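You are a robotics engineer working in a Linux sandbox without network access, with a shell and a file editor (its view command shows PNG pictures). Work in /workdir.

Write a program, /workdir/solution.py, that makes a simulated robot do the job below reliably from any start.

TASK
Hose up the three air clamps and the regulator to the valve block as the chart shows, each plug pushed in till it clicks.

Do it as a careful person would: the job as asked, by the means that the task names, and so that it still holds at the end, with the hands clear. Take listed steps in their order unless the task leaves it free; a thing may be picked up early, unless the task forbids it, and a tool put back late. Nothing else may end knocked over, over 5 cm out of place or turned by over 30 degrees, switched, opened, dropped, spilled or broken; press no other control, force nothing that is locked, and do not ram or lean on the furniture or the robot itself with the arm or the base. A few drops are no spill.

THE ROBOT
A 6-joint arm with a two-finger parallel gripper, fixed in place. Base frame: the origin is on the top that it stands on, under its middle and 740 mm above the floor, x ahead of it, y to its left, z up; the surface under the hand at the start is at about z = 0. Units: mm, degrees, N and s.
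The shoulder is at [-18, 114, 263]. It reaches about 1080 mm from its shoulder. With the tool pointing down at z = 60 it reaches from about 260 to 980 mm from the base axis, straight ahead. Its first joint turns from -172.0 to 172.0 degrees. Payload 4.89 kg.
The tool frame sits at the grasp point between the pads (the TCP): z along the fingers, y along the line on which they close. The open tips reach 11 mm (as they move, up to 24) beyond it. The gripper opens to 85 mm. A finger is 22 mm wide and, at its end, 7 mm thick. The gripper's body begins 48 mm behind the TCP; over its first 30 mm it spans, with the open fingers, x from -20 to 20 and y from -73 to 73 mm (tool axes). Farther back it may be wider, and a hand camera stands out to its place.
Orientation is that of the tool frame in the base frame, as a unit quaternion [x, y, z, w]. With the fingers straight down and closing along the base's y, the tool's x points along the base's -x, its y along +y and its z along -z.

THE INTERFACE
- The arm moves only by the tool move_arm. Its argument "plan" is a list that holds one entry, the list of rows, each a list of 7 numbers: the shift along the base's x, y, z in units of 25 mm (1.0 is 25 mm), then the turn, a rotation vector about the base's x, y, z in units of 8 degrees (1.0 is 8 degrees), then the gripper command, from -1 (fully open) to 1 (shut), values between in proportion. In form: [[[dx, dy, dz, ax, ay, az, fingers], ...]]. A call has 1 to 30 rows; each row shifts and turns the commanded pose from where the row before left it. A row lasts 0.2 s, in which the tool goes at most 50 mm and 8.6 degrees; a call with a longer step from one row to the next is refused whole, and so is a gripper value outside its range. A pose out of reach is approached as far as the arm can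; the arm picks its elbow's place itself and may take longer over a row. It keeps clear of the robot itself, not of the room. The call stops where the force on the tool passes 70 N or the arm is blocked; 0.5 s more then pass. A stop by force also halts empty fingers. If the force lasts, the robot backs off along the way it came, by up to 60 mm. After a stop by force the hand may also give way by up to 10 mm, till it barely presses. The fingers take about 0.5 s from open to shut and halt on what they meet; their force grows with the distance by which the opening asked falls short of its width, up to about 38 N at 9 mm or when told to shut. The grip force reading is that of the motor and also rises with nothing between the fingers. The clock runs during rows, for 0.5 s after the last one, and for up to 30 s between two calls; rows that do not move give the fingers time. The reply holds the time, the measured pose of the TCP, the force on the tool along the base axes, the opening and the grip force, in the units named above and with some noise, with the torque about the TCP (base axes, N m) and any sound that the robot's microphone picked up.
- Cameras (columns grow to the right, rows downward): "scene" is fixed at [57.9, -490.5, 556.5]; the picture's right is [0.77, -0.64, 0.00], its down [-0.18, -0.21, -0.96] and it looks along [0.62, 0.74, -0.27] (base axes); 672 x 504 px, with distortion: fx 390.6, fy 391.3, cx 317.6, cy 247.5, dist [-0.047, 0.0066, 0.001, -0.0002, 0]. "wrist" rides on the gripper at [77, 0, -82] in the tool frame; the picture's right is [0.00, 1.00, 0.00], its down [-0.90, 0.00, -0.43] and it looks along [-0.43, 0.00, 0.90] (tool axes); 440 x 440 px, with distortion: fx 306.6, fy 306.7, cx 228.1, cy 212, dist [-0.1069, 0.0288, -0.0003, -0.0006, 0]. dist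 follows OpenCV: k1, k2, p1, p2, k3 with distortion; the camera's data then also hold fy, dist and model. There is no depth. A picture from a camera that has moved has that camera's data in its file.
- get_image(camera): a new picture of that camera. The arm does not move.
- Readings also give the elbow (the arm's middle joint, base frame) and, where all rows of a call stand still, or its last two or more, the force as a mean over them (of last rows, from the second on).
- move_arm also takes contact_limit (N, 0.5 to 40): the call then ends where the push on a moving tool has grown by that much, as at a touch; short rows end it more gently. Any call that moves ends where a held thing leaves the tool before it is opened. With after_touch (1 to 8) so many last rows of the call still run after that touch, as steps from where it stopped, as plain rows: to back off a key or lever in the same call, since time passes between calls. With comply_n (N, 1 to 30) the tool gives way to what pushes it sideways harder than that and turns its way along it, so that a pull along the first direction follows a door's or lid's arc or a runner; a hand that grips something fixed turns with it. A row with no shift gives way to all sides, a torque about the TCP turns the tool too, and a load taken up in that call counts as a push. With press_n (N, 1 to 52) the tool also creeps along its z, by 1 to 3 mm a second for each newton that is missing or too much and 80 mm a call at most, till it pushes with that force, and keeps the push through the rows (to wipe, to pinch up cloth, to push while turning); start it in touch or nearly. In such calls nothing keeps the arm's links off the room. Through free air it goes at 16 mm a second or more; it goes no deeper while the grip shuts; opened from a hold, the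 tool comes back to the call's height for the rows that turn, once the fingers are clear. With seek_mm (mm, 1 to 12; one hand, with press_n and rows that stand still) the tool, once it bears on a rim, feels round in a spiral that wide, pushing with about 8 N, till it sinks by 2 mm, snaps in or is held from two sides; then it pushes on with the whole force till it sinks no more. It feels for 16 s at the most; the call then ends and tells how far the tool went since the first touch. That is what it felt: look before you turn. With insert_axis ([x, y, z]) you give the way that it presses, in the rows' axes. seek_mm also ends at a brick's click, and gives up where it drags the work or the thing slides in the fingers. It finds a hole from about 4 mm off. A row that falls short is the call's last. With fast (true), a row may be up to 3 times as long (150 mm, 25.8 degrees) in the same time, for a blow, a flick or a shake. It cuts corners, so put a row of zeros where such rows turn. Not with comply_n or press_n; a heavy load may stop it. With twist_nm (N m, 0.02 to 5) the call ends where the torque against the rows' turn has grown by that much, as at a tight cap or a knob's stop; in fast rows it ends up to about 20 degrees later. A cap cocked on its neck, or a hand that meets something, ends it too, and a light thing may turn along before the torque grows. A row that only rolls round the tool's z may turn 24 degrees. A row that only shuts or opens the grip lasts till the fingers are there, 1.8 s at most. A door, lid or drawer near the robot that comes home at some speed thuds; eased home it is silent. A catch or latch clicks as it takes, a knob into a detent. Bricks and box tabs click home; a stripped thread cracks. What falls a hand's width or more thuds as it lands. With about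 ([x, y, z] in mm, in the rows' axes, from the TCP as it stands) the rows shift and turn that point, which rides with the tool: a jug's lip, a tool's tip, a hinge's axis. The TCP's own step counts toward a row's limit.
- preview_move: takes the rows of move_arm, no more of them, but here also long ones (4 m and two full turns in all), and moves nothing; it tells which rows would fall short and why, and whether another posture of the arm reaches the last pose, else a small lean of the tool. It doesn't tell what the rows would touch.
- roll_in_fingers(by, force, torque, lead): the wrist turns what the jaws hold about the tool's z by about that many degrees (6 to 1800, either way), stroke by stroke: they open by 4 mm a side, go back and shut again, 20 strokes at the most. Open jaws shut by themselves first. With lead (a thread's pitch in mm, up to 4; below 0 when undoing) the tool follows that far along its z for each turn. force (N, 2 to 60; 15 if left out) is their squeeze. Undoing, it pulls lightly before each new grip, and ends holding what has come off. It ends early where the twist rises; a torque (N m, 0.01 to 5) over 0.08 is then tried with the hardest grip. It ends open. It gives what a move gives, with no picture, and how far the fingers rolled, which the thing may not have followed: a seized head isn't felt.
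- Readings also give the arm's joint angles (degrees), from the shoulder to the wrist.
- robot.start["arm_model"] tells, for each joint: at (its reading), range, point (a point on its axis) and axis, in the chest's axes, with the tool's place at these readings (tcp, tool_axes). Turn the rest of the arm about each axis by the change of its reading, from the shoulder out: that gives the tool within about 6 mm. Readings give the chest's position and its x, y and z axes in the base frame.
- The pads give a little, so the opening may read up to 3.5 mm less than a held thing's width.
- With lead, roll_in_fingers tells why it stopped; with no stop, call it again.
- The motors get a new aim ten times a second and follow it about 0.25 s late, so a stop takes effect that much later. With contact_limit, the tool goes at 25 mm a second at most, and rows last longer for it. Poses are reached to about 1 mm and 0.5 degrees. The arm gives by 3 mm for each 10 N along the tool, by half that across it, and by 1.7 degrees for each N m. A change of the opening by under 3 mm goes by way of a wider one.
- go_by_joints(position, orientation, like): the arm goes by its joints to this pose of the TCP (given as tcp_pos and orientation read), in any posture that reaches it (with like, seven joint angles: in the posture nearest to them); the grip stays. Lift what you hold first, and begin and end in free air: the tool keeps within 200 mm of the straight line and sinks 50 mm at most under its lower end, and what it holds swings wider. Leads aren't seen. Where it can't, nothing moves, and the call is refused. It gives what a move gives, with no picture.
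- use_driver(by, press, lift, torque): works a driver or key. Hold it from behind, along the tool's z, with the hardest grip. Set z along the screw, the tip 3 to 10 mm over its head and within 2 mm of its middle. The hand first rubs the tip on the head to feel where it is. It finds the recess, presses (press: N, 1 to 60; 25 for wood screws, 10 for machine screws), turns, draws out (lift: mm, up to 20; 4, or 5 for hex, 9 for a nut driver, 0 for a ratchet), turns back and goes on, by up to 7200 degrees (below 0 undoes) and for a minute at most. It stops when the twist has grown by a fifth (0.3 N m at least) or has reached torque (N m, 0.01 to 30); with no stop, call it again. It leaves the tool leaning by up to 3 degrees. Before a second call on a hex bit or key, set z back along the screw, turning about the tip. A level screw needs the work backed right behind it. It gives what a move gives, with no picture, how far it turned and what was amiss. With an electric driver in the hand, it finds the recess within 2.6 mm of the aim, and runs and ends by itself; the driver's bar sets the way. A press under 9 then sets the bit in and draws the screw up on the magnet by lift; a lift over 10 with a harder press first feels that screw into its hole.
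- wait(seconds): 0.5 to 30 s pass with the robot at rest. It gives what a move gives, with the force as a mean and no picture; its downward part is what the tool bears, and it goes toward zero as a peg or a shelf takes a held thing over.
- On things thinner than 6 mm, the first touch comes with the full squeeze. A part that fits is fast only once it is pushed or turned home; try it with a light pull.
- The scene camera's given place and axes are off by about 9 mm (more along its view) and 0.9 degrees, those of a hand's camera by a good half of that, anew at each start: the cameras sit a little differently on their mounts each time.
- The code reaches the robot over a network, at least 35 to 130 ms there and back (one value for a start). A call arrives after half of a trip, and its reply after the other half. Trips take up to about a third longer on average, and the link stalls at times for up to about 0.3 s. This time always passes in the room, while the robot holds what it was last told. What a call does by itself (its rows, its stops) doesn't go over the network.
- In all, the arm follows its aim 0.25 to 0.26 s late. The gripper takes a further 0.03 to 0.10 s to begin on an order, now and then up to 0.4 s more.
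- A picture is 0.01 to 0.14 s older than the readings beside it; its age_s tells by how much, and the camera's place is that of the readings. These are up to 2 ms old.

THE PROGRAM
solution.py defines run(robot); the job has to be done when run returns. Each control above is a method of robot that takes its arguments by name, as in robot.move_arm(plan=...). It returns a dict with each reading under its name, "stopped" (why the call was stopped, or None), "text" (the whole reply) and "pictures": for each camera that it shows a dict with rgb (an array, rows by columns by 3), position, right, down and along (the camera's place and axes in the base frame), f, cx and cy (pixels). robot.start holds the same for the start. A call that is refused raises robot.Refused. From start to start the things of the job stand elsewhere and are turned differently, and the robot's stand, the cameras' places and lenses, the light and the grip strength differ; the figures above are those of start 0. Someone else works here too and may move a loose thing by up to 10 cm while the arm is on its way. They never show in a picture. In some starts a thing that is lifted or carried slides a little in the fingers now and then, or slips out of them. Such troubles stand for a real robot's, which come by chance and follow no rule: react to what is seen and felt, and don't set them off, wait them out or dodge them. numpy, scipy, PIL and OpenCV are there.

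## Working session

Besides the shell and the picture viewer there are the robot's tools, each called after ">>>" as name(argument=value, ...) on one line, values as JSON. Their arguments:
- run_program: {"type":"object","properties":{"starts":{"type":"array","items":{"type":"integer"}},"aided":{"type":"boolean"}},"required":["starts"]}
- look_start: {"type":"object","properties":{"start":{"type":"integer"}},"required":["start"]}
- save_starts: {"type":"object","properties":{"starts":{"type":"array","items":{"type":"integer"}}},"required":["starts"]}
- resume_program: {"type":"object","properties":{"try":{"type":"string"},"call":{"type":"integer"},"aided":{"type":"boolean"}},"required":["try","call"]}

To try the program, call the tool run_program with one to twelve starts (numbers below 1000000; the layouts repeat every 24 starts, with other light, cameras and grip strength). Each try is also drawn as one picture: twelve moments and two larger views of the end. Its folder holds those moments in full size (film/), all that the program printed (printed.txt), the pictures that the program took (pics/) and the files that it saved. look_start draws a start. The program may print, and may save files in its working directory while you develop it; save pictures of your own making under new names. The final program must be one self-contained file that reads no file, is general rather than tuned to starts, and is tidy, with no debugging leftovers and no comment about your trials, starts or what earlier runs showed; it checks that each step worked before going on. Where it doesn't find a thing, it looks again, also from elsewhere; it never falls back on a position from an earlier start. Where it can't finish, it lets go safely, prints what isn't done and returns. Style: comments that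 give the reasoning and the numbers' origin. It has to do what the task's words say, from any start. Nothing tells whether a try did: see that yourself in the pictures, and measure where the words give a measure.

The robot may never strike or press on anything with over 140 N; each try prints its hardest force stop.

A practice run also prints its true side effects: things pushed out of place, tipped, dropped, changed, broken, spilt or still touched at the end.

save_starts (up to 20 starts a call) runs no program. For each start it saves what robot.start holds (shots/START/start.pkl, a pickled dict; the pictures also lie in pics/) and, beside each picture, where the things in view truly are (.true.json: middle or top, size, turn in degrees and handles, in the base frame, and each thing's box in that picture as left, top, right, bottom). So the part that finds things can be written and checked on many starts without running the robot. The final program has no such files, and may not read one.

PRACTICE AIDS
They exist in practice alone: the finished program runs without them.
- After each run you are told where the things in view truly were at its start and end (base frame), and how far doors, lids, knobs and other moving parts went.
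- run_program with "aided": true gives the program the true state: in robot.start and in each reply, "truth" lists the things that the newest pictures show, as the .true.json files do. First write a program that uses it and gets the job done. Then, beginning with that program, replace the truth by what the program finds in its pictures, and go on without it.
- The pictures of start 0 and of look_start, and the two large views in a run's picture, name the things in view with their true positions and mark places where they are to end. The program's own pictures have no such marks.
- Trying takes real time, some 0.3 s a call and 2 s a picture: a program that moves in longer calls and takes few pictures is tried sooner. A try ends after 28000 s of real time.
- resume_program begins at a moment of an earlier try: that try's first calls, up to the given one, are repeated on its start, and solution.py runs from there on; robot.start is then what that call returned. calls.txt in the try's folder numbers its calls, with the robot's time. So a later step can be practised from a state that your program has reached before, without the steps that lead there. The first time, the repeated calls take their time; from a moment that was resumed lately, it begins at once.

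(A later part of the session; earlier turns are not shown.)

```bash
cd /workdir/dev; cat p_job.py
```

```text
from p_survey import *  #DEV
import pickle, copy, os  #DEV
LOG = {'ev': [], 'states': [], 'calls': 0}  #DEV
def note(*a):  #DEV
    def slim(v):  #DEV
        v = copy.copy(v); v.__dict__.pop('tints', None); return v  #DEV
    a = (a[0], [slim(v) for v in a[1]] if isinstance(a[1], list) else slim(a[1])) + a[2:]  #DEV
    os.makedirs('ev', exist_ok=True); pickle.dump(a, open(f"ev/{len(LOG['ev'])}.pkl", 'wb')); LOG['ev'].append(None)  #DEV
def save():  #DEV
    pickle.dump(LOG, open('log.pkl', 'wb'))  #DEV

CARRY = 68.0  # the fingers' lowest edge on the way to a port: the held plug clears those at 59
PULL_LIMIT = 7.0  # N; a plug comes out of its port at about 9
AWKWARD = 11  # a grasp's cost; a free plug's is 0, that of one wedged between two others about this
BENCH_EDGE = -330.0  # in front of the ports
PROUD = 1.2  # a plug that is home is seen within 1 mm of the face


@dataclass
class Errand:
    """A loose plug and the port that it is for."""

    plug: Plug
    span: tuple
    port: int
    hose: Hose = None  # None if the other end is in already
    plug_in: bool = True  # else it is only to be laid in a better place
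    by_tube: bool = False  # if its tube can be had

    def other(self):
        return sum(self.span) - self.port


class Job:
    def __init__(self, robot):
        self.arm = Arm(robot)
        self.plugged = set()
        self.clicked = set()
        self.lost = 0  # how many plugs have come out again
        self.floor = 1.0  # the bench's height as the fingers feel it, in the rail's frame
        self.spoilt = []  # grasps that came to nothing
        self.balked = []  # plugs for which no grasp was found
        self.refused = []  # ports to which a plug was brought that sat badly in the fingers
        self.laid = []  # for which port a plug was laid down, and where
        self.swung = []  # the spans whose hoses were swung
        self.rail, self.spans, self.core, self.centre = None, [], [], 0.0

    def set_up(self):
        self.rail = calibrate(self.arm, locate_rail(self.arm))
        self.spans = read_chart(self.arm, self.rail)
        self.core = sorted(sorted(self.spans, key=lambda span: sum(a < span[1] and span[0] < b for a, b in self.spans))[-2:])
        self.centre = PORT_U[np.ravel(self.core)].mean()
        LOG.update(rail=self.rail, mount=self.arm.mount, start=dict(self.arm.robot.start, pictures=None))  #DEV

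    def done(self):
        return [span for span in self.spans if set(span) <= self.plugged]

    def inner(self, span):
        return min(span, key=lambda port: abs(PORT_U[port] - self.centre))

    def lane(self, span):
        """Where the hose for a span is expected: they are shared out evenly along the rail."""
        rank = sorted(self.spans, key=lambda each: PORT_U[list(each)].mean()).index(span)
        return np.linspace(PORT_U[0], PORT_U[-1], len(self.spans))[rank]

    def setbacks(self):
        return len(self.spoilt) + len(self.balked)

    def overhead(self, span):
        """The spans that hang over the bench, or will before this one's turn comes."""
        return set(self.done() + self.core * (span not in self.core)) - {span}

    # Moving among the hoses

    def corner(self):
        """Where the fingers' lowest edge is: (u, n, height over the bench)."""
        place, turn = self.arm.pose()
        return self.rail.local(place + turn.apply(FINGER_CORNER)) - self.floor * UP

    def slacken(self):
        """After a stop, follow the pull on the hand a little way; without one, draw back from the rail."""
        pull = self.arm.force() * [1, 1, 0] - 2 * self.rail.n
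        print('  stopped', self.corner().round(), self.rail.local(self.rail.origin + self.arm.force()).round())  #DEV
        self.arm.shift(10 * pull / np.linalg.norm(pull), step=5, contact_limit=PULL_LIMIT)
        return pull

    def withdraw(self):
        """Take the empty fingers out from among the hoses along their own length, which scoops none up.
        If a hose holds them from behind, or the arm is too short for that, they go straight up."""
        arm = self.arm
        back = arm.aim[1].apply([0, 0, -1])
        way = back / max(back[2], 0.5)
        if back @ self.rail.n > 0 or not arm.reaches((arm.aim[0] + (CARRY - self.corner()[2]) * way, arm.aim[1]), bent=12):
            way = UP
        for limit in (4, 4, 4, PULL_LIMIT, 20):
            if self.corner()[2] > CARRY - 3 or arm.shift((CARRY - self.corner()[2]) * way, step=5, contact_limit=limit):
                return
            if self.slacken() @ way < 0:
                way = UP

    def aloft(self, u, n, height, turn):
        """The pose that has the fingers' lowest edge there. Where that is out of reach, the hand is
        turned to face the rail and brought nearer to the robot, as far as is needed."""
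        to_face = (hand(self.rail.yaw, 40) * turn.inv()).as_rotvec()
        for nearer, share in product((0, 50, 100), (0, 0.25, 0.5, 1)):
            eased = Rotation.from_rotvec(share * to_face) * turn
            pose = self.rail.at(u - nearer, n, self.floor + height) - eased.apply(FINGER_CORNER), eased
            if self.arm.reaches(pose, bent=15):
                return pose
        return self.rail.at(u, n, self.floor + height) - turn.apply(FINGER_CORNER), turn

    def shake_off(self, opening, twist):
        """Give slack to a hose that hangs on the hand, point the fingers straight down and waggle them.
        That is done 100 mm in front of the ports, where the camera clears the clamps."""
        arm = self.arm
        u, n, _ = self.corner()
        back = np.clip(-100, n - 100, n + 40)
        yaw = self.rail.yaw + twist if twist else bearing(arm.aim[1].apply([0, 1, 0])) + 90
        place, turn = self.aloft(u, back, CARRY + 5, hand(yaw, 0))
        arm.go(self.aloft(u, (n + back) / 2, CARRY + 5, arm.aim[1]), step=5, opening=opening, contact_limit=PULL_LIMIT)
        arm.go(*[(place + turn.apply([0, aside, 0]), turn) for aside in (0, 20, -20, 0)], step=5, contact_limit=PULL_LIMIT)

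    def rise(self):
        """Up to where the hand can turn freely, and back from the ports. False if it is held fast.

        A hanging hose can catch on the step behind a pad, which open fingers free, or on a knuckle,
        which shut ones do. So the hand feels its way up till it is further from the ports than half
        a hose is long. As a last resort it pulls hard enough to draw that hose's plug."""
        self.withdraw()
        arm = self.arm
        for limit, shake in zip((5, 5, 5, 5, 5, 5, 5, 15, 30, 30), cycle([(60, 0), (12, 0), (12, 50), (12, -50), (60, 50), (60, -50)])):
            u, n, z = self.corner()
            height = max(130, PORT_HEIGHT + np.sqrt(max(240 ** 2 - n ** 2, 0)) * bool(self.plugged))
            if z > height - 10 or arm.go(self.aloft(u, n - np.clip(n + 45, 0, 15), height, arm.aim[1]), step=5, contact_limit=limit):
                return True
            print('  hooked', self.corner().round(), arm.force().round(), str(arm.reply['stopped'])[:60]); note('stuck', arm.look())  #DEV
            self.shake_off(*shake)
        # What leaves no pull on the hand is not a hose.
        return np.linalg.norm(arm.force()) < 2

    # Looking

    def survey(self, u):
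        """Look the bench over round `u`, and put right what is known of the ports in view."""
        if not self.rise():
            raise GiveUp("a hose is caught on the hand")
        survey = Survey(self.rail, look_down(self.arm, self.rail, u))
        gaps = {port: survey.gap(port) for port in range(len(PORTS)) if survey.shows(port)}
        before = self.plugged
        self.plugged = (before - set(gaps)) | {port for port, gap in gaps.items() if gap is not None}
        self.lost += len(before - self.plugged)
        self.clicked &= self.plugged
        survey.tethers = [port for span in self.spans for port in span if set(span) & self.plugged == {port}]
        survey.gaps = gaps
        print(f"#{len(LOG['ev'])} c{LOG['calls']} t{self.arm.reply['clock']:.0f} survey {u:.0f}", *[f'LOST {p}' for p in before - self.plugged], *[f"gap{p}={gaps.get(p)}" for p in self.plugged - self.clicked])  #DEV
        note('top', survey.views, set(self.plugged)); LOG['states'].append((LOG['calls'], set(self.plugged), self.floor))  #DEV
        return survey

    def inspect(self, plug, behind):
        """The bench round a plug from three near views and the plug on it, or None if it is not there."""
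        rail, angle = self.rail, np.clip(plug.angle, -35, 35)
        ahead, right = heading(rail.yaw + angle), heading(rail.yaw + angle - 90)
        for lean, roll in product((45, 35, 25, 10, 0), (0, -10, -20, 10, 20)):
            # With the camera 200 mm over the plug, the open fingers stay above the hanging hoses.
            eye = rail.at(*plug.at(-behind), 215)
            poses = [turned(camera_pose(eye + shift, rail.yaw + angle, lean), eye * [1, 1, 0], roll * ahead)
                     for shift in (0, -40 * right - 22 * ahead, 40 * right - 22 * ahead)]
            if self.arm.reaches(*poses, bent=15) and all(room(rail, (), pose, 85) > 5 for pose in poses):
                break
        else:
            return None
        views = []
        for pose in poses[::-1]:
            self.arm.go(pose, opening=85, rest=2)
            views.insert(0, self.arm.look())
        best, sharpest = None, 0
        for height in AXIS_HEIGHT + np.array([0, 7, 14, 21, 28, 36, 44]):
            bench = Bench(rail, views, height)
            for found in bench.plugs(plug.colour, plug.place):
                sharpness = bench.sharpness(found) + found.score / 2 - np.linalg.norm(found.place - plug.place) / 100
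                if sharpness > sharpest + 0.03:
                    best, sharpest = (bench, found), sharpness
            if sharpest > 1.28:
                break
        note('hover', views, plug, best and best[1], set(self.plugged))  #DEV
        return best

    def find_grasp(self, errand, survey):
        """Look closely at the plug and plan how to take it. If that is dear, its tube may serve."""
        arm, plug = self.arm, errand.plug
        keep_out = [(a, b) for a, b in self.done() if not a < errand.port < b or not errand.plug_in and errand.span not in self.core]
        outward = np.sign(PORT_U[list(errand.span)].mean() - self.centre)
        leans = [lean for lean in (45, 35, 25) if errand.plug_in and self.port_roll(errand.port, lean) is not None]
        balks = sum(np.linalg.norm(other.place - plug.place) < 20 for other in self.balked)
        seen = self.inspect(plug, (5, 50, -30)[balks % 3])
        grasp = seen and plan_grasp(arm, self.plugged, *seen, leans, self.spoilt, keep_out, outward, survey.draped(plug))
        if grasp and errand.by_tube:
            grasp.cost += 20
        # A plug that is not in the near views may have been moved, so the survey is only trusted the second time.
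        if (seen or balks) and not (grasp and grasp.cost < AWKWARD):
            pinches = [replace(each, cost=each.cost + 5.5 - each.forward / 40 + max([0] + [min(depth_under(span, each.place) / 3, 10) for span in keep_out]))
                       for each in survey.pinches(plug)]
            pinch = best_grasp(arm, self.plugged, pinches, self.spoilt, hanging(survey.levels[0]))
            print('  options', grasp, pinch)  #DEV
            grasp = min(filter(None, (grasp, pinch)), key=lambda each: each.cost, default=None)
        if not grasp:
            print('  no grasp', plug, seen and seen[1])  #DEV
            self.balked.append(plug)
        return grasp

    # Taking and laying down

    def height_of(self, grasp):
        return (self.arm.pose()[0] - grasp.pose(self.floor)[0])[2]

    def holding(self, grasp):
        return self.arm.reply["opening"] > (13 if grasp.part == "body" else 3.5)

    def pick(self, grasp):
        """Carry out a grasp and raise the plug over the lying ones. False if it came up empty."""
        arm, raised, parting = self.arm, grasp.raised, any(grasp.entry != grasp.back)
        openings = WEDGE_OPENINGS if grasp.tight else (grasp.opening,)

        def pose(height, offset=0.0):
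            return grasp.pose(self.floor + height, offset)

        # The fingers narrow before they come down, so as not to shut on a hose that stands high.
        arm.go(arm.aim, arm.aim, pose(HOVER + 10, grasp.entry), opening=0 if parting else openings[0], rest=3)
        down = arm.go(pose(SKIM + raised, grasp.entry), step=5, contact_limit=12)
        if down and parting:
            down = arm.go(pose(SKIM + raised, grasp.back), step=5, contact_limit=PULL_LIMIT)
            arm.fingers(openings[0] * down)
        if down and grasp.tight:
            # The fingers ride down the plug's flanks under a light push and shove the neighbour off as they open.
            arm.go(pose(raised + 5), step=1.5, contact_limit=2.5)
            for opening in openings[1:]:
                aside = 1.5 * heading(self.rail.yaw + grasp.angle + 90)
                place, turn = arm.aim
                arm.go(*[(place + side * aside, turn) for side in (0, 0, 1, -1, 1, -1, 0)], step=1.5, opening=opening, press_n=4, insert_axis=[0, 0, -1])
                print(f'  wedge {self.height_of(grasp):.1f} f{np.linalg.norm(arm.force()):.0f}', end='')  #DEV
            arm.relax(-UP)
            arm.shift(0.8 * UP * (self.height_of(grasp) < 1), rest=1)
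        elif down and (raised or grasp.back.any()):
            arm.go(pose(max(raised - 2, 0.8)), step=2, contact_limit=8)
        elif down and arm.go(pose(6), step=3, contact_limit=12):
            drooping = grasp.plug.place[1] < BENCH_EDGE and grasp.part == "body"
            arm.go(pose(-14 if drooping else -4), step=1, contact_limit=4)
            if abs(self.height_of(grasp)) < 2 and not grasp.roll:
                self.floor += self.height_of(grasp) / 2
                arm.shift(0.8 * UP, rest=1)
            elif not drooping:
                # Hoses that lean on the fingers can feel like the bench.
                arm.go(pose(0.8), step=1.5, contact_limit=8)
        f = arm.force()  #DEV
        low = down and self.height_of(grasp) < raised + 9
        if low:
            arm.fingers(0, 4)
        if low and raised and grasp.final and self.holding(grasp):
            # A plug that hangs nose down is pressed level on the bench, in a grip that lets it turn.
            print(f"  level h{self.height_of(grasp):.1f} w{arm.reply['opening']}", end='')  #DEV
            arm.fingers(arm.reply["opening"] - 1)
            arm.go(pose(-3), step=1.5, contact_limit=15)
            arm.relax(-UP)
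            arm.fingers(0, 4)
        grasp.height, width = self.height_of(grasp), arm.reply["opening"]
        # The body is 17 mm across its corners and 15 across its flats; stem and tube are 8.
        held = low and (13.5 < width < 20 if grasp.part == "body" else 3.5 < width < 15)
        grasp.final = grasp.final and abs(grasp.height) < 3 and width < 18.2
        print("  pick", grasp.plug, grasp, f"h{grasp.height:.1f} f{np.linalg.norm(f):.0f} w{width}", '' if held else 'MISS', '' if grasp.final else 'move')  #DEV
< truncated lines 270-509 >
...rward) * rail.n + grasp.height * UP, arm.aim[1]
        msg = self.msg  #DEV
        # A hard push on a stem that bears on the rim would tip the plug in the pads, so the first is light.
        # The picture gives the stem's tip to within about 4 mm, so it takes about that depth to tell that it has entered.
        for depth, feel in [(5, dict(rest=8, press_n=8)), (4, dict(rest=18, press_n=20, seek_mm=5)), (3, dict(rest=18, press_n=20, seek_mm=9))]:
            arm.go((touching - 4 * rail.n, turn), step=5, rest=1)
            clicked = self.push(**feel)
            entered = (arm.pose()[0] - touching) @ rail.n > depth
            msg += f" | {(rail.local(arm.pose()[0]) - rail.local(touching)).round(1)} {clicked}"  #DEV
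            if entered and not clicked:
                clicked = self.push(rest=15, press_n=20)
                msg += f" on {(rail.local(arm.pose()[0]) - rail.local(touching)).round(1)} {clicked}"  #DEV
            if entered and not clicked:
                clicked = self.press_home(port)
                msg += f" home {clicked}"  #DEV
            arm.relax(rail.n)
            if clicked or not self.holding(grasp):
                break
            note('stuck', arm.look())  #DEV
            arm.shift(((touching - arm.pose()[0]) @ rail.n - 6) * rail.n, step=3, contact_limit=15)
            if entered:
                break
        print(msg)  #DEV
        if clicked:
            arm.fingers(25)
            self.plugged.add(port)
            self.clicked.add(port)
        return clicked

    def reseat(self, port, gap):
        """Grip a plug that is in its port, but perhaps not home, and push it."""
        arm = self.arm
        lean = next((lean for lean in (45, 35, 25) if self.port_roll(port, lean) is not None), 45)
        above, at = (self.port_pose(port, lean, self.port_roll(port, lean) or 0, gap + HEX_HALF_LENGTH - STEM_TIP, lift) for lift in (40, 0))
        arm.go((above[0] + 60 * UP - 20 * self.rail.n, above[1]), above, opening=26, rest=1)
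        if arm.go(at, step=3, contact_limit=12):
            arm.fingers(0, 4)
            if arm.reply["opening"] > 13:
                # One that is still latched goes home without a click, so the next look has to tell.
                if not self.push(rest=12, press_n=20):
                    self.press_home(port, regrips=(0,))
                self.clicked.add(port)
                arm.relax(self.rail.n)
            arm.fingers(25)
        print('  reseat', port, gap, port in self.clicked, arm.sounds[-2:], len(arm.sounds))  #DEV
        self.rise()

    # The whole job

    def bring(self, errand, survey):
        """Take a plug to its port or, if it cannot be gripped well enough for that, to a better place.
        False if there is no way to grip it."""
        grasp = self.find_grasp(errand, survey)
        # Among hanging hoses an awkward grasp does more harm than laying the whole hose afresh.
        awkward = grasp and not grasp.final and grasp.cost > AWKWARD and errand.hose and self.done()
        if awkward and self.swing(errand.span, errand.hose, survey):
            return True
        if grasp and self.pick(grasp):
            if grasp.final:
                if self.insert(grasp, errand.port):
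                    return True
                self.spoilt.append(grasp)
                if self.holding(grasp) and self.corner()[2] > SKIM + 10:
                    self.arm.shift((CARRY - self.corner()[2]) * UP - 25 * self.rail.n, step=5, contact_limit=PULL_LIMIT)
            if self.holding(grasp):
                self.lay_down(errand, grasp, survey)
        return bool(grasp)

    def find_hose(self, span, attempt, known=None):
        """A survey, and in it the loose hose that is to serve this span (or None). Later attempts look
        from other sides and reach further afield, but keep to a hose that is `known` from an earlier one."""
        aside = (0, -60, 60, 0, -160, 160, 0, -60, 60, 0, -350, 350)[attempt % 12]
        expected, within = (known.place()[0], 200 + 10 * attempt) if known else (self.lane(span), 150 + 30 * attempt)
        survey = self.survey(np.clip((known.place() - 100 * flat(known.axis))[0] + aside / 3 if known else expected + aside, -260, 480))
        hoses = [(abs(hose.place()[0] - expected) + 60 * (2 - len(hose.plugs)), hose) for hose in survey.hoses(PORT_COLOUR[span[0]])]
        for place in [place for port, place in self.laid if port in span][-1:]:
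            hoses += [(np.linalg.norm(plug.place - place), hose) for _, hose in hoses for plug in hose.plugs if np.linalg.norm(plug.place - place) < 40]
        off, hose = min(hoses, key=lambda each: each[0], default=(np.inf, None))
        print('  hose', hose, len(hoses))  #DEV
        return survey, hose if off < within else None

    def preparation(self, hose, span, port):
        """The errand that has to come before this hose's first end goes to the port, or None."""
        other = sum(span) - port
        plug, mate = hose.plugs[::np.sign(other - port)]
        # A free end less than 140 mm aside would be drawn in under the plugs that are already in.
        crowded = span not in self.core and (np.sign(other - port) * (mate.place[0] - PORT_U[port]) < 140
                                             or any(depth_under(each, mate.place) > -10 for each in self.overhead(span)))
        # A hose with crossed legs drags its free end along, unless the upper one is lifted across first.
        if hose.upper is plug and crowded:
            return Errand(plug, span, port, hose, False)
        if hose.upper is mate or crowded:
            return Errand(mate, span, other, hose, False)
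        return None

    def slant(self, hose, span):
        """By how many degrees the hose is turned with its bend towards the middle."""
        return hose.axis * np.sign(self.centre - self.lane(span))

    def clear_the_middle(self, span, innermost):
        """While nothing hangs over it yet, turn this span's hose out of the middle. The innermost one
        on either side is also uncrossed and moved aside."""
        inner, known = self.inner(span), None
        for attempt in range(4):
            survey, hose = self.find_hose(span, attempt, known)
            if hose and len(hose.plugs) == 2:
                known = hose
                # It would ride up on the hoses that it lies across, as those are plugged in.
                if self.slant(hose, span) > 45 and attempt < 2 and self.swing(span, hose, survey, gain=2):
                    continue
                plug = hose.plugs[span.index(inner)]
                errand = self.preparation(hose, span, inner)
                if not errand and (hose.upper or any(depth_under(each, plug.place) > 15 for each in self.core)):
                    errand = Errand(plug, span, inner, hose, False)
                    # This move is only a help, and none if it heaps the plug on others.
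                    if self.resting_places(errand, survey)[2].min() > 7:
                        return
                if not (innermost and errand and self.bring(errand, survey)):
                    return
            elif attempt:
                return

    def next_errands(self, hose, span, port, survey, prepare):
        """The errand that brings one end of this hose nearer to the port, and one for the other plug
        in case the first cannot be done. There are none if the whole hose has been swung instead."""
        other = sum(span) - port
        errands = [Errand(hose.plugs[span.index(each)], span, each, hose, each == port) for each in (port, other)]
        depth = max([depth_under(each, hose.course).max() for each in self.done()], default=-np.inf)
        # On a heap a tube stays under 26 mm; the hanging hoses are 32 mm up at their lowest.
        heights = survey.leg_heights(hose) if depth > -60 else (0, 0)
        low, high = sorted(heights)
        if high: print('  legs', *heights)  #DEV
        if high > 30 and low < 24:
            # With one leg over a hanging hose and one under it, only the upper one goes inwards without winding round it.
            upper = np.argmax(heights)
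            return [Errand(hose.plugs[upper], span, port, hose), Errand(hose.plugs[1 - upper], span, other, hose, False)]
        # The same winding threatens a hose that slants in under them, or lies far from its lane.
        misplaced = depth > 0 and abs(hose.axis) > 40 or self.done() and abs(hose.place()[0] - self.lane(span)) > 180
        if high <= 30 and misplaced and self.swing(span, hose, survey, gain=2):
            return []
        before = prepare and self.preparation(hose, span, port)
        return [before, replace(errands[before.port == port], plug_in=False)] if before else errands

    def first_end(self, span, port, either=False):
        """Get one end of a loose hose into this port; with `either`, into the other one if its plug
        is on top. Where that makes no headway, the other plug is moved or the hose is swung."""
        setbacks, known, halves = self.setbacks(), None, 0
        for attempt in range(23):
            if set(span) & self.plugged:
                break
            survey, hose = self.find_hose(span, attempt, known)
            if not hose or set(span) & self.plugged:
                continue
            if len(hose.plugs) == 1:
                # Moving the plug that is in sight may draw the hidden one out; at worst, plugging it in does.
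                # If the one lies right on the other, only a pull on its tube parts them.
                halves += 1
                if halves % 2 == 0:
                    self.bring(Errand(hose.plugs[0], span, sum(span) - port, hose, False, by_tube=halves % 4 == 0), survey)
                elif halves > 4:
                    self.bring(Errand(hose.plugs[0], span, port, hose), survey)
                continue
            known = hose
            if attempt in (7, 13, 19) or self.setbacks() > setbacks + 3:
                setbacks = self.setbacks()
                if self.swing(span, hose, survey):
                    continue
            if either and hose.upper:
                port = span[hose.plugs.index(hose.upper)]
            errands = self.next_errands(hose, span, port, survey, prepare=attempt < 15)
            stuck = attempt % 4 == 3 and self.setbacks() > setbacks
            any(self.bring(errand, survey) for errand in (errands[::-1] if stuck else errands))
        save()  #DEV

    def second_end(self, span):
        """Get the free end of a hose into its port."""
        balks = len(self.balked)
        for attempt in range(9):
            if len(set(span) & self.plugged) != 1 or len(self.balked) > balks + 3:
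                break
            tether, port = span if span[0] in self.plugged else span[::-1]
            survey = self.survey(PORT_U[tether] + np.sign(port - tether) * (110, 50, 170)[attempt % 3])
            if tether in survey.tethers:
                plug, margin = survey.mate(tether)
                if plug and margin > max(12 - 3 * attempt, 3):
                    self.bring(Errand(plug, span, port), survey)
        save()  #DEV

    def connect_core(self):
        """Connect the two hoses in the middle. A plug lifted from inside a hanging hose to a port
        outside it would hook the two together, so both outermost ports are filled first."""
        left, right = self.core
        self.first_end(left, left[0])
        if not set(right) & self.plugged:
            survey = self.survey(PORT_U[left[0]] + 110)
            mate = left[0] in survey.tethers and survey.mate(left[0])[0]
            # Where the two free ends would meet, there is room to bring the right hose's left plug over.
            crowded = mate and mate.place[0] > PORT_U[right[0]] + 68
            self.first_end(right, right[0 if crowded else 1], either=bool(crowded))
        for span in (right, left) if right[0] in self.plugged else (left, right):
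            self.second_end(span)

    def connect_outer(self, span):
        earlier = self.done()
        self.first_end(span, self.inner(span))
        for each in [span] + earlier:
            self.second_end(each)

    def check(self):
        """Look at every port, and push home any plug that stands proud or was not heard to click."""
        for u in (360, 150, -80):
            for pushes_left in (2, 1, 0):
                gaps = self.survey(u).gaps
                self.clicked -= {port for port, gap in gaps.items() if gap is None or gap > PROUD}
                doubtful = (self.plugged - self.clicked) & set(gaps)
                if not (doubtful and pushes_left):
                    break
                for port in doubtful:
                    self.reseat(port, gaps[port])

    def connect_all(self):
        """From the middle outwards, so that each hose is brought in over those that are in already."""
        offsets = {span: PORT_U[list(span)].mean() - self.centre for span in self.spans if span not in self.core}
        sides = [sorted((span for span in offsets if side * offsets[span] > 0), key=lambda span: abs(offsets[span])) for side in (1, -1)]
        for spans in sides:
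            for span in spans[::-1]:
                self.clear_the_middle(span, innermost=span == spans[0])
        for _ in range(3):
            for stage in [self.connect_core] + [partial(self.connect_outer, span) for span in sides[0] + sides[1]]:
                # A hose that has lost an end meanwhile is seen to before more come over it.
                for _ in range(3):
                    lost = self.lost
                    stage()
                    if self.lost == lost:
                        break
            self.check()
            if len(self.clicked) == len(PORTS):
                return

    def leave(self):
        """Set down whatever is still held, and take the hand clear."""
        if self.rail:
            if self.arm.grip == 1 and self.arm.reply["opening"] > 3.5:
                self.arm.shift((1.5 - self.corner()[2]) * UP, step=4, contact_limit=8)
                self.arm.fingers(25)
            self.rise()

    def report(self):
        undone = [f"{PORT_NAME[a]} to {PORT_NAME[b]}" for a, b in self.spans if not {a, b} <= self.clicked]
        if not self.spans:
            print("Not done: no hose is connected.")
        elif undone:
            print("Not done:", ", ".join(undone))
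        else:
            print(f"All {len(self.spans)} hoses are connected as the chart shows, and every plug has clicked.")


def run(robot):
    job = Job(robot)
    try:
        job.set_up()
        job.connect_all()
    except Exception as reason:  # whatever it is, the hand still has to let go and get clear
        print("Stopped early:", reason)
        import traceback; print(traceback.format_exc())  #DEV
    job.leave()
    job.report()
    print('RESULT', len(job.clicked), job.arm.reply['clock'], [s for s in job.arm.sounds if s != 'snap'])  #DEV
```

```bash
cd /workdir/dev; sed -n 268,512p p_job.py
```

```text
        grasp.final = grasp.final and abs(grasp.height) < 3 and width < 18.2
        print("  pick", grasp.plug, grasp, f"h{grasp.height:.1f} f{np.linalg.norm(f):.0f} w{width}", '' if held else 'MISS', '' if grasp.final else 'move')  #DEV
        if held:
            arm.go(pose(SKIM + max(raised, grasp.height), grasp.back), step=5, contact_limit=PULL_LIMIT)
            return self.holding(grasp)
        note('miss', arm.look())  #DEV
        self.spoilt.append(grasp)
        if low:
            arm.fingers(max(grasp.opening, width + 5))
        if down and grasp.entry.any():
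            clear = max(SKIM + raised, grasp.height)
            arm.go(pose(clear, grasp.back), pose(clear, grasp.entry), step=5, contact_limit=PULL_LIMIT)
        return False

    def lift(self, grasp):
        """Take the held plug up past the hanging hoses, and out from under the plugged ones."""
        way_out = grasp.way_out
        if any(abs(PORT_U[port] - grasp.plug.at(20)[0]) < 35 for port in self.plugged):
            way_out = way_out - [0, max(0, grasp.plug.at(STEM_TIP)[1] + way_out[1] + 42)]
        return self.arm.go(*(grasp.pose(self.floor + height, way_out) for height in (SKIM + 4, CARRY)), step=5, contact_limit=PULL_LIMIT)

    def resting_places(self, errand, survey, grasp=None):
        """Places, headings and costs for a plug that is to lie in the open, and to go to its port
        from there without twisting its hose or hooking it round another."""
        plug, hose, side = errand.plug, errand.hose, np.sign(errand.port - errand.other())
        by_tube, draped = grasp and grasp.part == "tube", grasp and grasp.raised and survey.draped(plug)
        places = np.maximum(plug.place, (-260, -200)) + patch(range(-240, 241, 8), range(-120, 121, 8))
        places = places[(places[:, 1] < -45) & (places[:, 1] > -200) & (places[:, 0] > -260)]
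        costs = np.linalg.norm(places - plug.place, axis=1) / 100 + np.maximum(places[:, 0] - 420, 0) / 15
        if hose is None:
            # The plugged leg runs straight back for 235 mm; the free one swings round its end.
            leg = places - (PORT_U[errand.other()], -235)
            angles = np.degrees(np.arctan2(-leg[:, 0], leg[:, 1]))
            costs += abs(np.linalg.norm(leg, axis=1) - 215) / 8 + abs(leg[:, 0] - 165 * side) / 25
        else:
            bend = plug.at(-215) if hose.course is None else hose.bend()
            leg = places - bend
            angles = 0.6 * np.degrees(np.arctan2(-leg[:, 0], leg[:, 1]))
            # If the other plug is out of sight, this one goes far enough from the bend to draw it along.
            short = (290 if hose.course is None else 200) - np.linalg.norm(leg, axis=1)
            costs += np.maximum(places[:, 1] + 80, 0) / 30 + np.maximum(short, 0) / (15 if hose.course is None else 30)
            # Laid across a neighbour, the leg would link the two.
            costs += 5 * survey.levels[0].read(survey.others(hose), places[:, None] - leg[:, None] * np.linspace(0.1, 0.7, 20)[:, None]).mean(1)
            for partner in hose.plugs:
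                if partner is not plug and (not by_tube or hose.upper is plug):
                    apart = side * leg @ flat(bearing(partner.place - bend) - 180)
                    # A U that is spread round a neighbour's plugs sweeps them along later.
                    costs += np.maximum(50 - apart, 0) / 6 + np.maximum(apart - 70, 0) / 10 * (errand.span in self.core)
            if errand.span not in self.core and errand.port != self.inner(errand.span):
                costs += np.maximum(175 - side * (places[:, 0] - PORT_U[errand.other()]), 0) / 8
        for span in self.overhead(errand.span):
            depths = depth_under(span, places)
            free = span[0] < errand.port < span[1] and errand.span in self.core
            # Fingers that stand deep inside a hanging hose cannot take the plug out under it.
            inside = depth_under(span, plug.place) > 0 if free else depth_under(span, grasp.place if by_tube else plug.place) > 35
            if span in self.done() and inside and not draped:
                costs += np.maximum(20 - depths, 0) / 5
            else:
                costs += np.maximum(depths + 35, 0) / 5 + np.maximum(depths + 15, 0) / 2
        if errand.span not in self.core:
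            costs += 100 * ((places[:, 0] - self.centre) * (PORT_U[list(errand.span)].mean() - self.centre) < 0)
        # Where it was laid before, it turned out to be no better off.
        costs += sum(5 * np.exp(-(np.linalg.norm(places - place, axis=1) / 35) ** 2) for port, place in self.laid if port == errand.port)
        # The plug has left its own place, so that one does not count as taken.
        around = spread_out(places, angles, patch(range(-25, 36, 5), range(-30, 31, 5)))
        taken = survey.levels[0].read(survey.levels[0].any, around) * (np.linalg.norm(around - plug.place, axis=2) > 17)
        return places, angles, costs + 20 * taken.mean(1)

    def lay_down(self, errand, grasp, survey):
        """Take the held plug to the best place that the hand gets to, and leave it there."""
        arm, plug = self.arm, grasp.plug
        by_tube = grasp.part == "tube"
        places, angles, costs = self.resting_places(errand, survey, grasp)
        # The tube between the fingers and the plug springs straight.
        offset = (grasp.forward, 0) if by_tube else [(grasp.place - plug.place) @ flat(plug.angle - side) for side in (0, 90)]
        held_heading = grasp.angle + 180 * grasp.flipped if by_tube else plug.angle
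        for k in np.argsort(costs)[:300]:
            spot = spread_out(places[k], angles[k], np.array([offset]))[0]
            angle = np.clip(wrap(grasp.angle) + wrap(angles[k] - held_heading), -WIDEST_HEADING, WIDEST_HEADING)
            low, high = (grasp.pose(self.floor + height, place=spot, angle=angle) for height in (1.5, CARRY))
            if room(self.rail, self.plugged, low, 24) > 3 and arm.reaches(low, high, bent=15):
                break
        else:
            return self.let_go(grasp)
        self.laid.append((errand.port, places[k]))
        # In the open it is carried high enough to clear a plug that lies on a heap, too.
        lift = 15 * (not by_tube and not grasp.way_out.any() and all(depth_under(span, plug.place) < -30 for span in self.done()))
        way = [(arm.aim[0] + lift * UP, arm.aim[1]), (low[0] + (self.corner()[2] + lift) * UP, low[1])]
        depth = max([depth_under(span, plug.place) for span in self.done() if depth_under(span, places[k]) < 0], default=-np.inf)
        if by_tube and depth > -15:
            # Lengthwise the plug slides out from under the hanging hoses; sideways it would take them along.
            way[0] = arm.aim[0] - min(depth + 50, 90) * heading(self.rail.yaw + held_heading), arm.aim[1]
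        print('  lay', places[k].round(), round(angles[k]), round(costs[k], 1))  #DEV
        if not arm.go(way[0], *arm.route(*way), step=5, contact_limit=5):
            self.spoilt.append(grasp)
            self.slacken()
        self.let_go(grasp)

    def berths(self, span, hose, survey):
        """How the U could lie after a swing round its plugs, as turns, pulls and costs; the first is how
        it lies now. The plugs follow a pull on the tube, whereas a push only buckles it."""
        bench, pivot = survey.levels[0], hose.place()
        turns, pulls = np.array([(0, 0), *product(wrap(np.arange(-60, 61, 5) - hose.axis), (0, 30, 60, 100))]).T
        axes = wrap(hose.axis + turns)
        shape = (hose.course - pivot) @ np.c_[flat(hose.axis), flat(hose.axis - 90)]
        courses = spread_out(pivot - pulls[:, None] * flat(axes), axes, shape)
        costs = bench.read(survey.others(hose), courses).sum(1) / 4 + abs(axes) / 12 + pulls / 30
        costs += abs(courses[..., 0].mean(1) - self.lane(span)) / 40 + np.maximum(BENCH_EDGE - 30 - courses[..., 1].min(1), 0) / 20
        for each in self.overhead(span):
            costs += np.maximum(depth_under(each, courses) + 15, 0).mean(1) / (3 if each in self.done() else 10)
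        return turns, pulls, costs

    def swing(self, span, hose, survey, gain=-3.0):
        """Pinch a leg of the hose and swing the whole U, low enough to pass under the hanging hoses,
        to a berth that is better by at least `gain`. False if there is none, or no leg is to be had."""
        # Every swing brings a hose that is linked with another nearer to the edge, so four is the most.
        if hose.course is None or self.swung.count(span) >= 4:
            return False
        # One that hangs by its bend would only have its plugs thrown backwards.
        if abs(hose.axis) > 95 and max(survey.leg_heights(hose)) > 30:
            return False
        arm, pivot, shares = self.arm, hose.place(), np.linspace(0, 1, 6)
        turns, pulls, costs = self.berths(span, hose, survey)
        choices = [k for k in np.argsort(costs) if costs[k] < costs[0] - gain and (abs(turns[k]) > 12 or pulls[k])][:12]

        def way(grasp):
            lever = np.array([[(grasp.place - pivot) @ flat(hose.axis - side) for side in (0, 90)]])
            for k in choices:
                axes = hose.axis + shares * turns[k]
                places = spread_out(pivot - pulls[k] * shares[:, None] * flat(axes), axes, lever)[:, 0]
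                # The fingers themselves have to go round behind the hanging hoses.
                for place, each in product(places[1:], self.done()):
                    while depth_under(each, place) > -25:
                        place[1] -= 5
                poses = [grasp.pose(self.floor + SKIM + grasp.raised, place=place, angle=grasp.angle + share * turns[k]) for place, share in zip(places, shares)]
                if abs(wrap(grasp.angle) + turns[k]) < WIDEST_HEADING and arm.reaches(*poses, bent=15):
                    self.last = round(axes[-1]), pulls[k], round(costs[0], 1), round(costs[k], 1)  #DEV
                    return poses[1:]
            return None

        if not choices:
            return False
        # The further from the plugs it is held, the better the U follows the hand.
        pinches = [replace(each, cost=each.cost + abs(160 + each.forward) / 15) for plug in hose.plugs for each in survey.pinches(plug)
                   if all(depth_under(done, each.place) < -12 for done in self.done())]
        grasp = best_grasp(arm, self.plugged, pinches, self.spoilt, hanging(survey.levels[0]), way)
        if not grasp or grasp.cost > 20:
            print('  no swing', grasp)  #DEV
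            return False
        poses = way(grasp)
        print('  swing', round(hose.axis), *self.last)  #DEV
        self.swung.append(span)
        if self.pick(grasp):
            if not arm.go(*poses, step=5, contact_limit=5):
                self.slacken()
            self.let_go(grasp)
        return True

    def let_go(self, grasp):
        """Set down what is held right where it is."""
        lowest = 1.5 + np.clip(grasp.height - grasp.raised, 0, 10)
        self.arm.shift((lowest - self.corner()[2]) * UP, step=4, contact_limit=8)
        self.arm.fingers(self.arm.reply["opening"] + 9)

    # Plugging in

    def port_pose(self, port, lean, roll, gap, lift=0.0):
        """Pose that holds a plug level with the port, its tip `gap` from the face."""
        rail, u = self.rail, PORT_U[port]
        turn = hand(rail.yaw, lean)
        axis = self.floor + PORT_HEIGHT + lift
        corner = rail.at(u, -gap - STEM_TIP + grip_offset(lean), axis - AXIS_HEIGHT + 0.8)
        return turned((corner - turn.apply(FINGER_CORNER), turn), rail.at(u, 0, axis), roll * rail.n)

    def port_roll(self, port, lean):
        """The least roll about the plug with which the arm gets to the port, or None."""
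        for roll in (0, -5, -10, -15, -20, -25, -30, 10, 20):
            poses = [self.port_pose(port, lean, roll, gap, lift) for gap, lift in [(8, 0), (-15, 0), (12, 25)]]
            if self.arm.reaches(*poses[:2]) and self.arm.reaches(poses[2], bent=18) and room(self.rail, self.plugged - {port}, poses[1], 24) > -1:
                return roll
        return None

    def push(self, *poses, **options):
        """Press along the port's axis. True if the plug clicked."""
        heard = len(self.arm.sounds)
        self.arm.go(*poses, insert_axis=[float(x) for x in self.rail.n], **options)
        return any("snap" in sound for sound in self.arm.sounds[heard:])

    def press_home(self, port, regrips=(0, 6)):
        """For a stem that is in its port but has not clicked: rock it in, then with a new grip further back."""
        arm, rail = self.arm, self.rail
        for regrip in regrips:
            if regrip:
                arm.relax(rail.n)
                arm.fingers(24)
                arm.shift(-regrip * rail.n, step=3, rest=1)
                arm.fingers(0, 4)
            here = arm.aim
            rocking = [turned(here, rail.port(port), 2.5 * way) for way in (UP, rail.u, -UP, -rail.u)]
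            if self.push(*rocking, here, step=2, rest=8, press_n=30):
                return True
        return False

    def offer(self, grasp, port):
        """Carry the held plug to 8 mm before the port and look at it. Returns how far forward
        it sits in the fingers, or None if it did not get there fit to be pushed in."""
        arm, roll = self.arm, self.port_roll(port, grasp.lean)
        above, before = (self.port_pose(port, grasp.lean, roll, gap, lift) for gap, lift in [(12, 25), (8, 0)])
        free = self.lift(grasp)
        for first_time in (True, False):
            free = free and arm.go(*arm.route(arm.aim, above), step=5, contact_limit=PULL_LIMIT)
            if not (free and arm.go(before, step=5, rest=2, contact_limit=12)):
                print('  carry stopped', str(arm.reply['stopped'])[11:60], self.corner().round()); note('stuck', arm.look())  #DEV
                return None
            picture = Bench(self.rail, [arm.look()], PORT_HEIGHT)
            seen = picture.refine(Plug(PORT_COLOUR[port], (PORT_U[port], -8 - STEM_TIP), 0))
            note('hand', picture.view, port, seen)  #DEV
            if not (first_time and picture.yoked(seen)):
                break
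            # A hanging hose has come along on the plug's nose. It slides off if the nose dips behind where it was picked up.
            level, dipped = (replace(grasp, lean=grasp.lean - dip).pose(self.floor + CARRY + 15, grasp.way_out - 45 * flat(grasp.angle)) for dip in (0, 35))
            free = arm.go(above, level, dipped, level, step=5, contact_limit=PULL_LIMIT)
            print('  SHED!', free)  #DEV
        forward = seen.place[1] + 8 + STEM_TIP
        self.msg = f"  {PORT_NAME[port]} r{roll} seen [{seen.place[0] - PORT_U[port]:.1f} {forward:.1f}] {seen.angle:.0f} s{seen.score:.2f} f{picture.body_length(seen):.1f}"  #DEV
        # Held by its last 7 mm only, a plug swivels out of the pads when it is pushed.
        askew = (forward > 7 or abs(seen.angle) > 8) and self.refused.count(port) < 2
        # One that rides on a second plug is nearer to the camera, so its 28 mm look like 32.
        if askew or picture.body_length(seen) > 30.5 or seen.score < 0.4 or not self.holding(grasp):
            print(self.msg, 'BAD')  #DEV
            self.refused.append(port)
            return None
        return forward

    def insert(self, grasp, port):
        """Take the held plug to the port and push it home. False if it did not click."""
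        arm, rail = self.arm, self.rail
        # The pads centre the plug better than the picture shows it; only its place along them is read.
        forward = self.offer(grasp, port)
        if forward is None:
            return False
        touching, turn = arm.aim[0] + (8 - forward) * rail.n + grasp.height * UP, arm.aim[1]
        msg = self.msg  #DEV
        # A hard push on a stem that bears on the rim would tip the plug in the pads, so the first is light.
        # The picture gives the stem's tip to within about 4 mm, so it takes about that depth to tell that it has entered.
```

```bash
cd /workdir/dev; cat p_arm.py; python3 brief.py 036_start401:30-40 | cut -c1-330
```

```text
from p_kin import *  #DEV

# The camera's seat in the tool frame and its lean towards the fingers, from the robot's data sheet.
CAMERA_AT = np.array([77.0, 0.0, -82.0])
CAMERA_LEAN = 25.5


def camera_pose(eye, yaw, lean=CAMERA_LEAN):
    """Tool pose that puts the hand camera at `eye`; with the default lean it looks straight down."""
    turn = hand(yaw, lean)
    return np.asarray(eye) - turn.apply(CAMERA_AT), turn


def turned(pose, pivot, rotation_vector):
    """The pose swung about a point (degrees)."""
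    turn = Rotation.from_rotvec(rotation_vector, degrees=True)
    return pivot + turn.apply(pose[0] - pivot), turn * pose[1]


class Arm:
    """Moves in absolute poses. Rows are relative to the commanded pose, so that is kept here."""

    def __init__(self, robot):
        self.robot = robot
        self.reply = robot.start
        self.kinematics = Kinematics(robot.start)
        self.aim = self.pose()
        self.grip = 1 - 2 * min(self.reply["opening"], 85) / 85
        self.mount = np.zeros(6)
        self.sounds = []

    def pose(self):
        return np.array(self.reply["tcp_pos"], float), Rotation.from_quat(self.reply["orientation"])

    def force(self):
        return np.array(self.reply.get("mean force", self.reply["ft_force"]), float)

    def reaches(self, *poses, bent=30):
        """Whether the poses leave the elbow bent by so many degrees and the arm clear of itself.
        A flatter upper arm would come down on the clamps, which end 50 mm below the shoulder."""
        joints = np.array(self.reply["joint angles"], float)[self.kinematics.real]
        for pose in poses:
            joints = self.kinematics.solve(pose, joints)
            if joints is None or joints[1] > 82 or not bent < joints[2] < 150 or joints[4] < 15 or abs(joints[5]) > 165:
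                return False
        return True

    def route(self, start, end):
        """Poses from one to the other. If the arm is too short to turn the hand on the way, that is done first or last."""
        (p0, r0), (p1, r1) = start, end
        turn = (r1 * r0.inv()).as_rotvec()
        if self.reaches(*[(p0 + t * (p1 - p0), Rotation.from_rotvec(t * turn) * r0) for t in (0.2, 0.4, 0.6, 0.8)], bent=12):
            return [end]
        return [(p0, r1) if self.reaches((p0, r1), bent=12) else (p1, r0), end]

    def send(self, rows, **options):
        """Run rows of (shift in mm, turn in degrees). Returns False if they did not all run."""
        for first in range(0, len(rows), 30):
            part = rows[first:first + 30]
            plan = [[*map(float, np.r_[np.divide(d, 25), np.divide(w, 8)]), float(self.grip)] for d, w in part]
            self.reply = self.robot.move_arm(plan=[plan], **options)
            if self.reply.get("heard"):
                self.sounds.append(str(self.reply["heard"]))
            for d, w in part:
                self.aim = self.aim[0] + d, Rotation.from_rotvec(w, degrees=True) * self.aim[1]
            place, turn = self.pose()
            astray = np.linalg.norm(place - self.aim[0]) > 8 or (turn * self.aim[1].inv()).magnitude() > 0.06
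            if self.reply["stopped"] or astray or "press_n" in options:
                if "contact_limit" not in options and "press_n" not in options:  #DEV
                    print("STOP", self.reply["stopped"], astray, place, self.aim[0].round(), self.reply["joint angles"])  #DEV
                self.aim = place, turn
                return False
        return True

    def rows_to(self, poses, step):
        rows, (p0, r0) = [], self.aim
        for p, r in poses:
            d, w = np.asarray(p) - p0, (r * r0.inv()).as_rotvec(degrees=True)
            count = int(np.ceil(max(np.linalg.norm(d) / step, np.linalg.norm(w) / min(8, step / 3), 1)))
            rows += [(d / count, w / count)] * count
            p0, r0 = np.asarray(p), r
        return rows

    def go(self, *poses, step=45, opening=None, rest=0, **options):
        """Straight lines through the poses, `step` mm a row; `rest` still rows let the arm settle."""
        if opening is not None:
            self.grip = 1 - 2 * opening / 85
        return self.send(self.rows_to(poses, step) + [(np.zeros(3), np.zeros(3))] * rest, **options)

    def shift(self, by, **options):
        return self.go((self.aim[0] + by, self.aim[1]), **options)

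    def relax(self, way):
        """After a push the aim lies deeper than the tool. Ease off, then take the aim from the tool."""
        for _ in range(4):
            push = -self.force() @ way
            if push < 2:
                break
            self.shift(-0.2 * push * way, rest=2)
        self.aim = self.pose()

    def fingers(self, opening, rows=3):
        self.go(opening=opening, rest=rows)

    def swing(self, pose):
        """Up, round the first joint and down. A straight line could fold the elbow out backwards."""
        (p0, r0), (p1, r1) = self.aim, pose
        hub = self.kinematics.points[0] * [1, 1, 0] + max(p0[2] + 30, p1[2]) * UP
        radii = [np.linalg.norm((p - hub)[:2]) for p in (p0, p1)]
        start, sweep = bearing(p0 - hub), bearing(p1 - hub) - bearing(p0 - hub)
        turn = (r1 * r0.inv()).as_rotvec()
        arc = [(hub + np.interp(t, [0, 1], radii) * heading(start + t * sweep), Rotation.from_rotvec(t * turn) * r0)
               for t in np.linspace(0, 1, 7)]
        return self.go(*arc, pose, opening=85, rest=1)

    def look(self, camera="wrist"):
        picture = self.robot.get_image(camera=camera)["pictures"][camera]
        return View(picture, self.mount) if camera == "wrist" else View(picture)
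== 036_start401

#31 s198 hose [b(129,-146,11)] 2; 
#32 s238 hose [b(128,-146,11|0.83)] 2 pick b(130,-146,10) [body a-12 l45 o30 e[16. 23.] c9.8] h5.7 f5 w17.7 move lay [ 368. -194.] -30 5.9 stopped [ 212. -174. 26.] [-3. 3. 1.] stopped [ 205. -172. 12.] [-2. 4. 2.]; 
#34 s218 hose [b(204,-161,3|0.74)] 2; 
#35 s165 hose [b(204,-162,3|0.72)] 2 options [body a-1 l35 o24 e[-32. 2.] x[-36. 6.] c37.8] [tube a-56 l10 y-1 r0.0 o26 c11.8] STOP stopped in row 1: the force on the tool passed its limit at 70 N (the pick b(204,-162,3|0.72) [tube a-56 l10 y-1 r0.0 o26 c11.8] h2.7 f1 w5.1 move lay [420. -82.] -21 3.4; 
#37 s271 hose [b(284,-79,20|0.84), b(424,-70,-15|0.85)] 2 legs 5.0 7.0 pick b(283,-79,20|0.76) [body a-4 l45 y-20 r0 o33 e[ 4. -4.] c5.9] h14.1 f4 w33.0 MISS move; 
#40 s359 hose [b(296,-81,21|0.84), b(438,-82,-18|0.79)] 2 legs 5.0 6.0 pick b(296,-82,20|0.84) [body a-12 l45 o22 e[-5. 2.] c9.4] h24.8 f7 w0.0 MISS move; 
```

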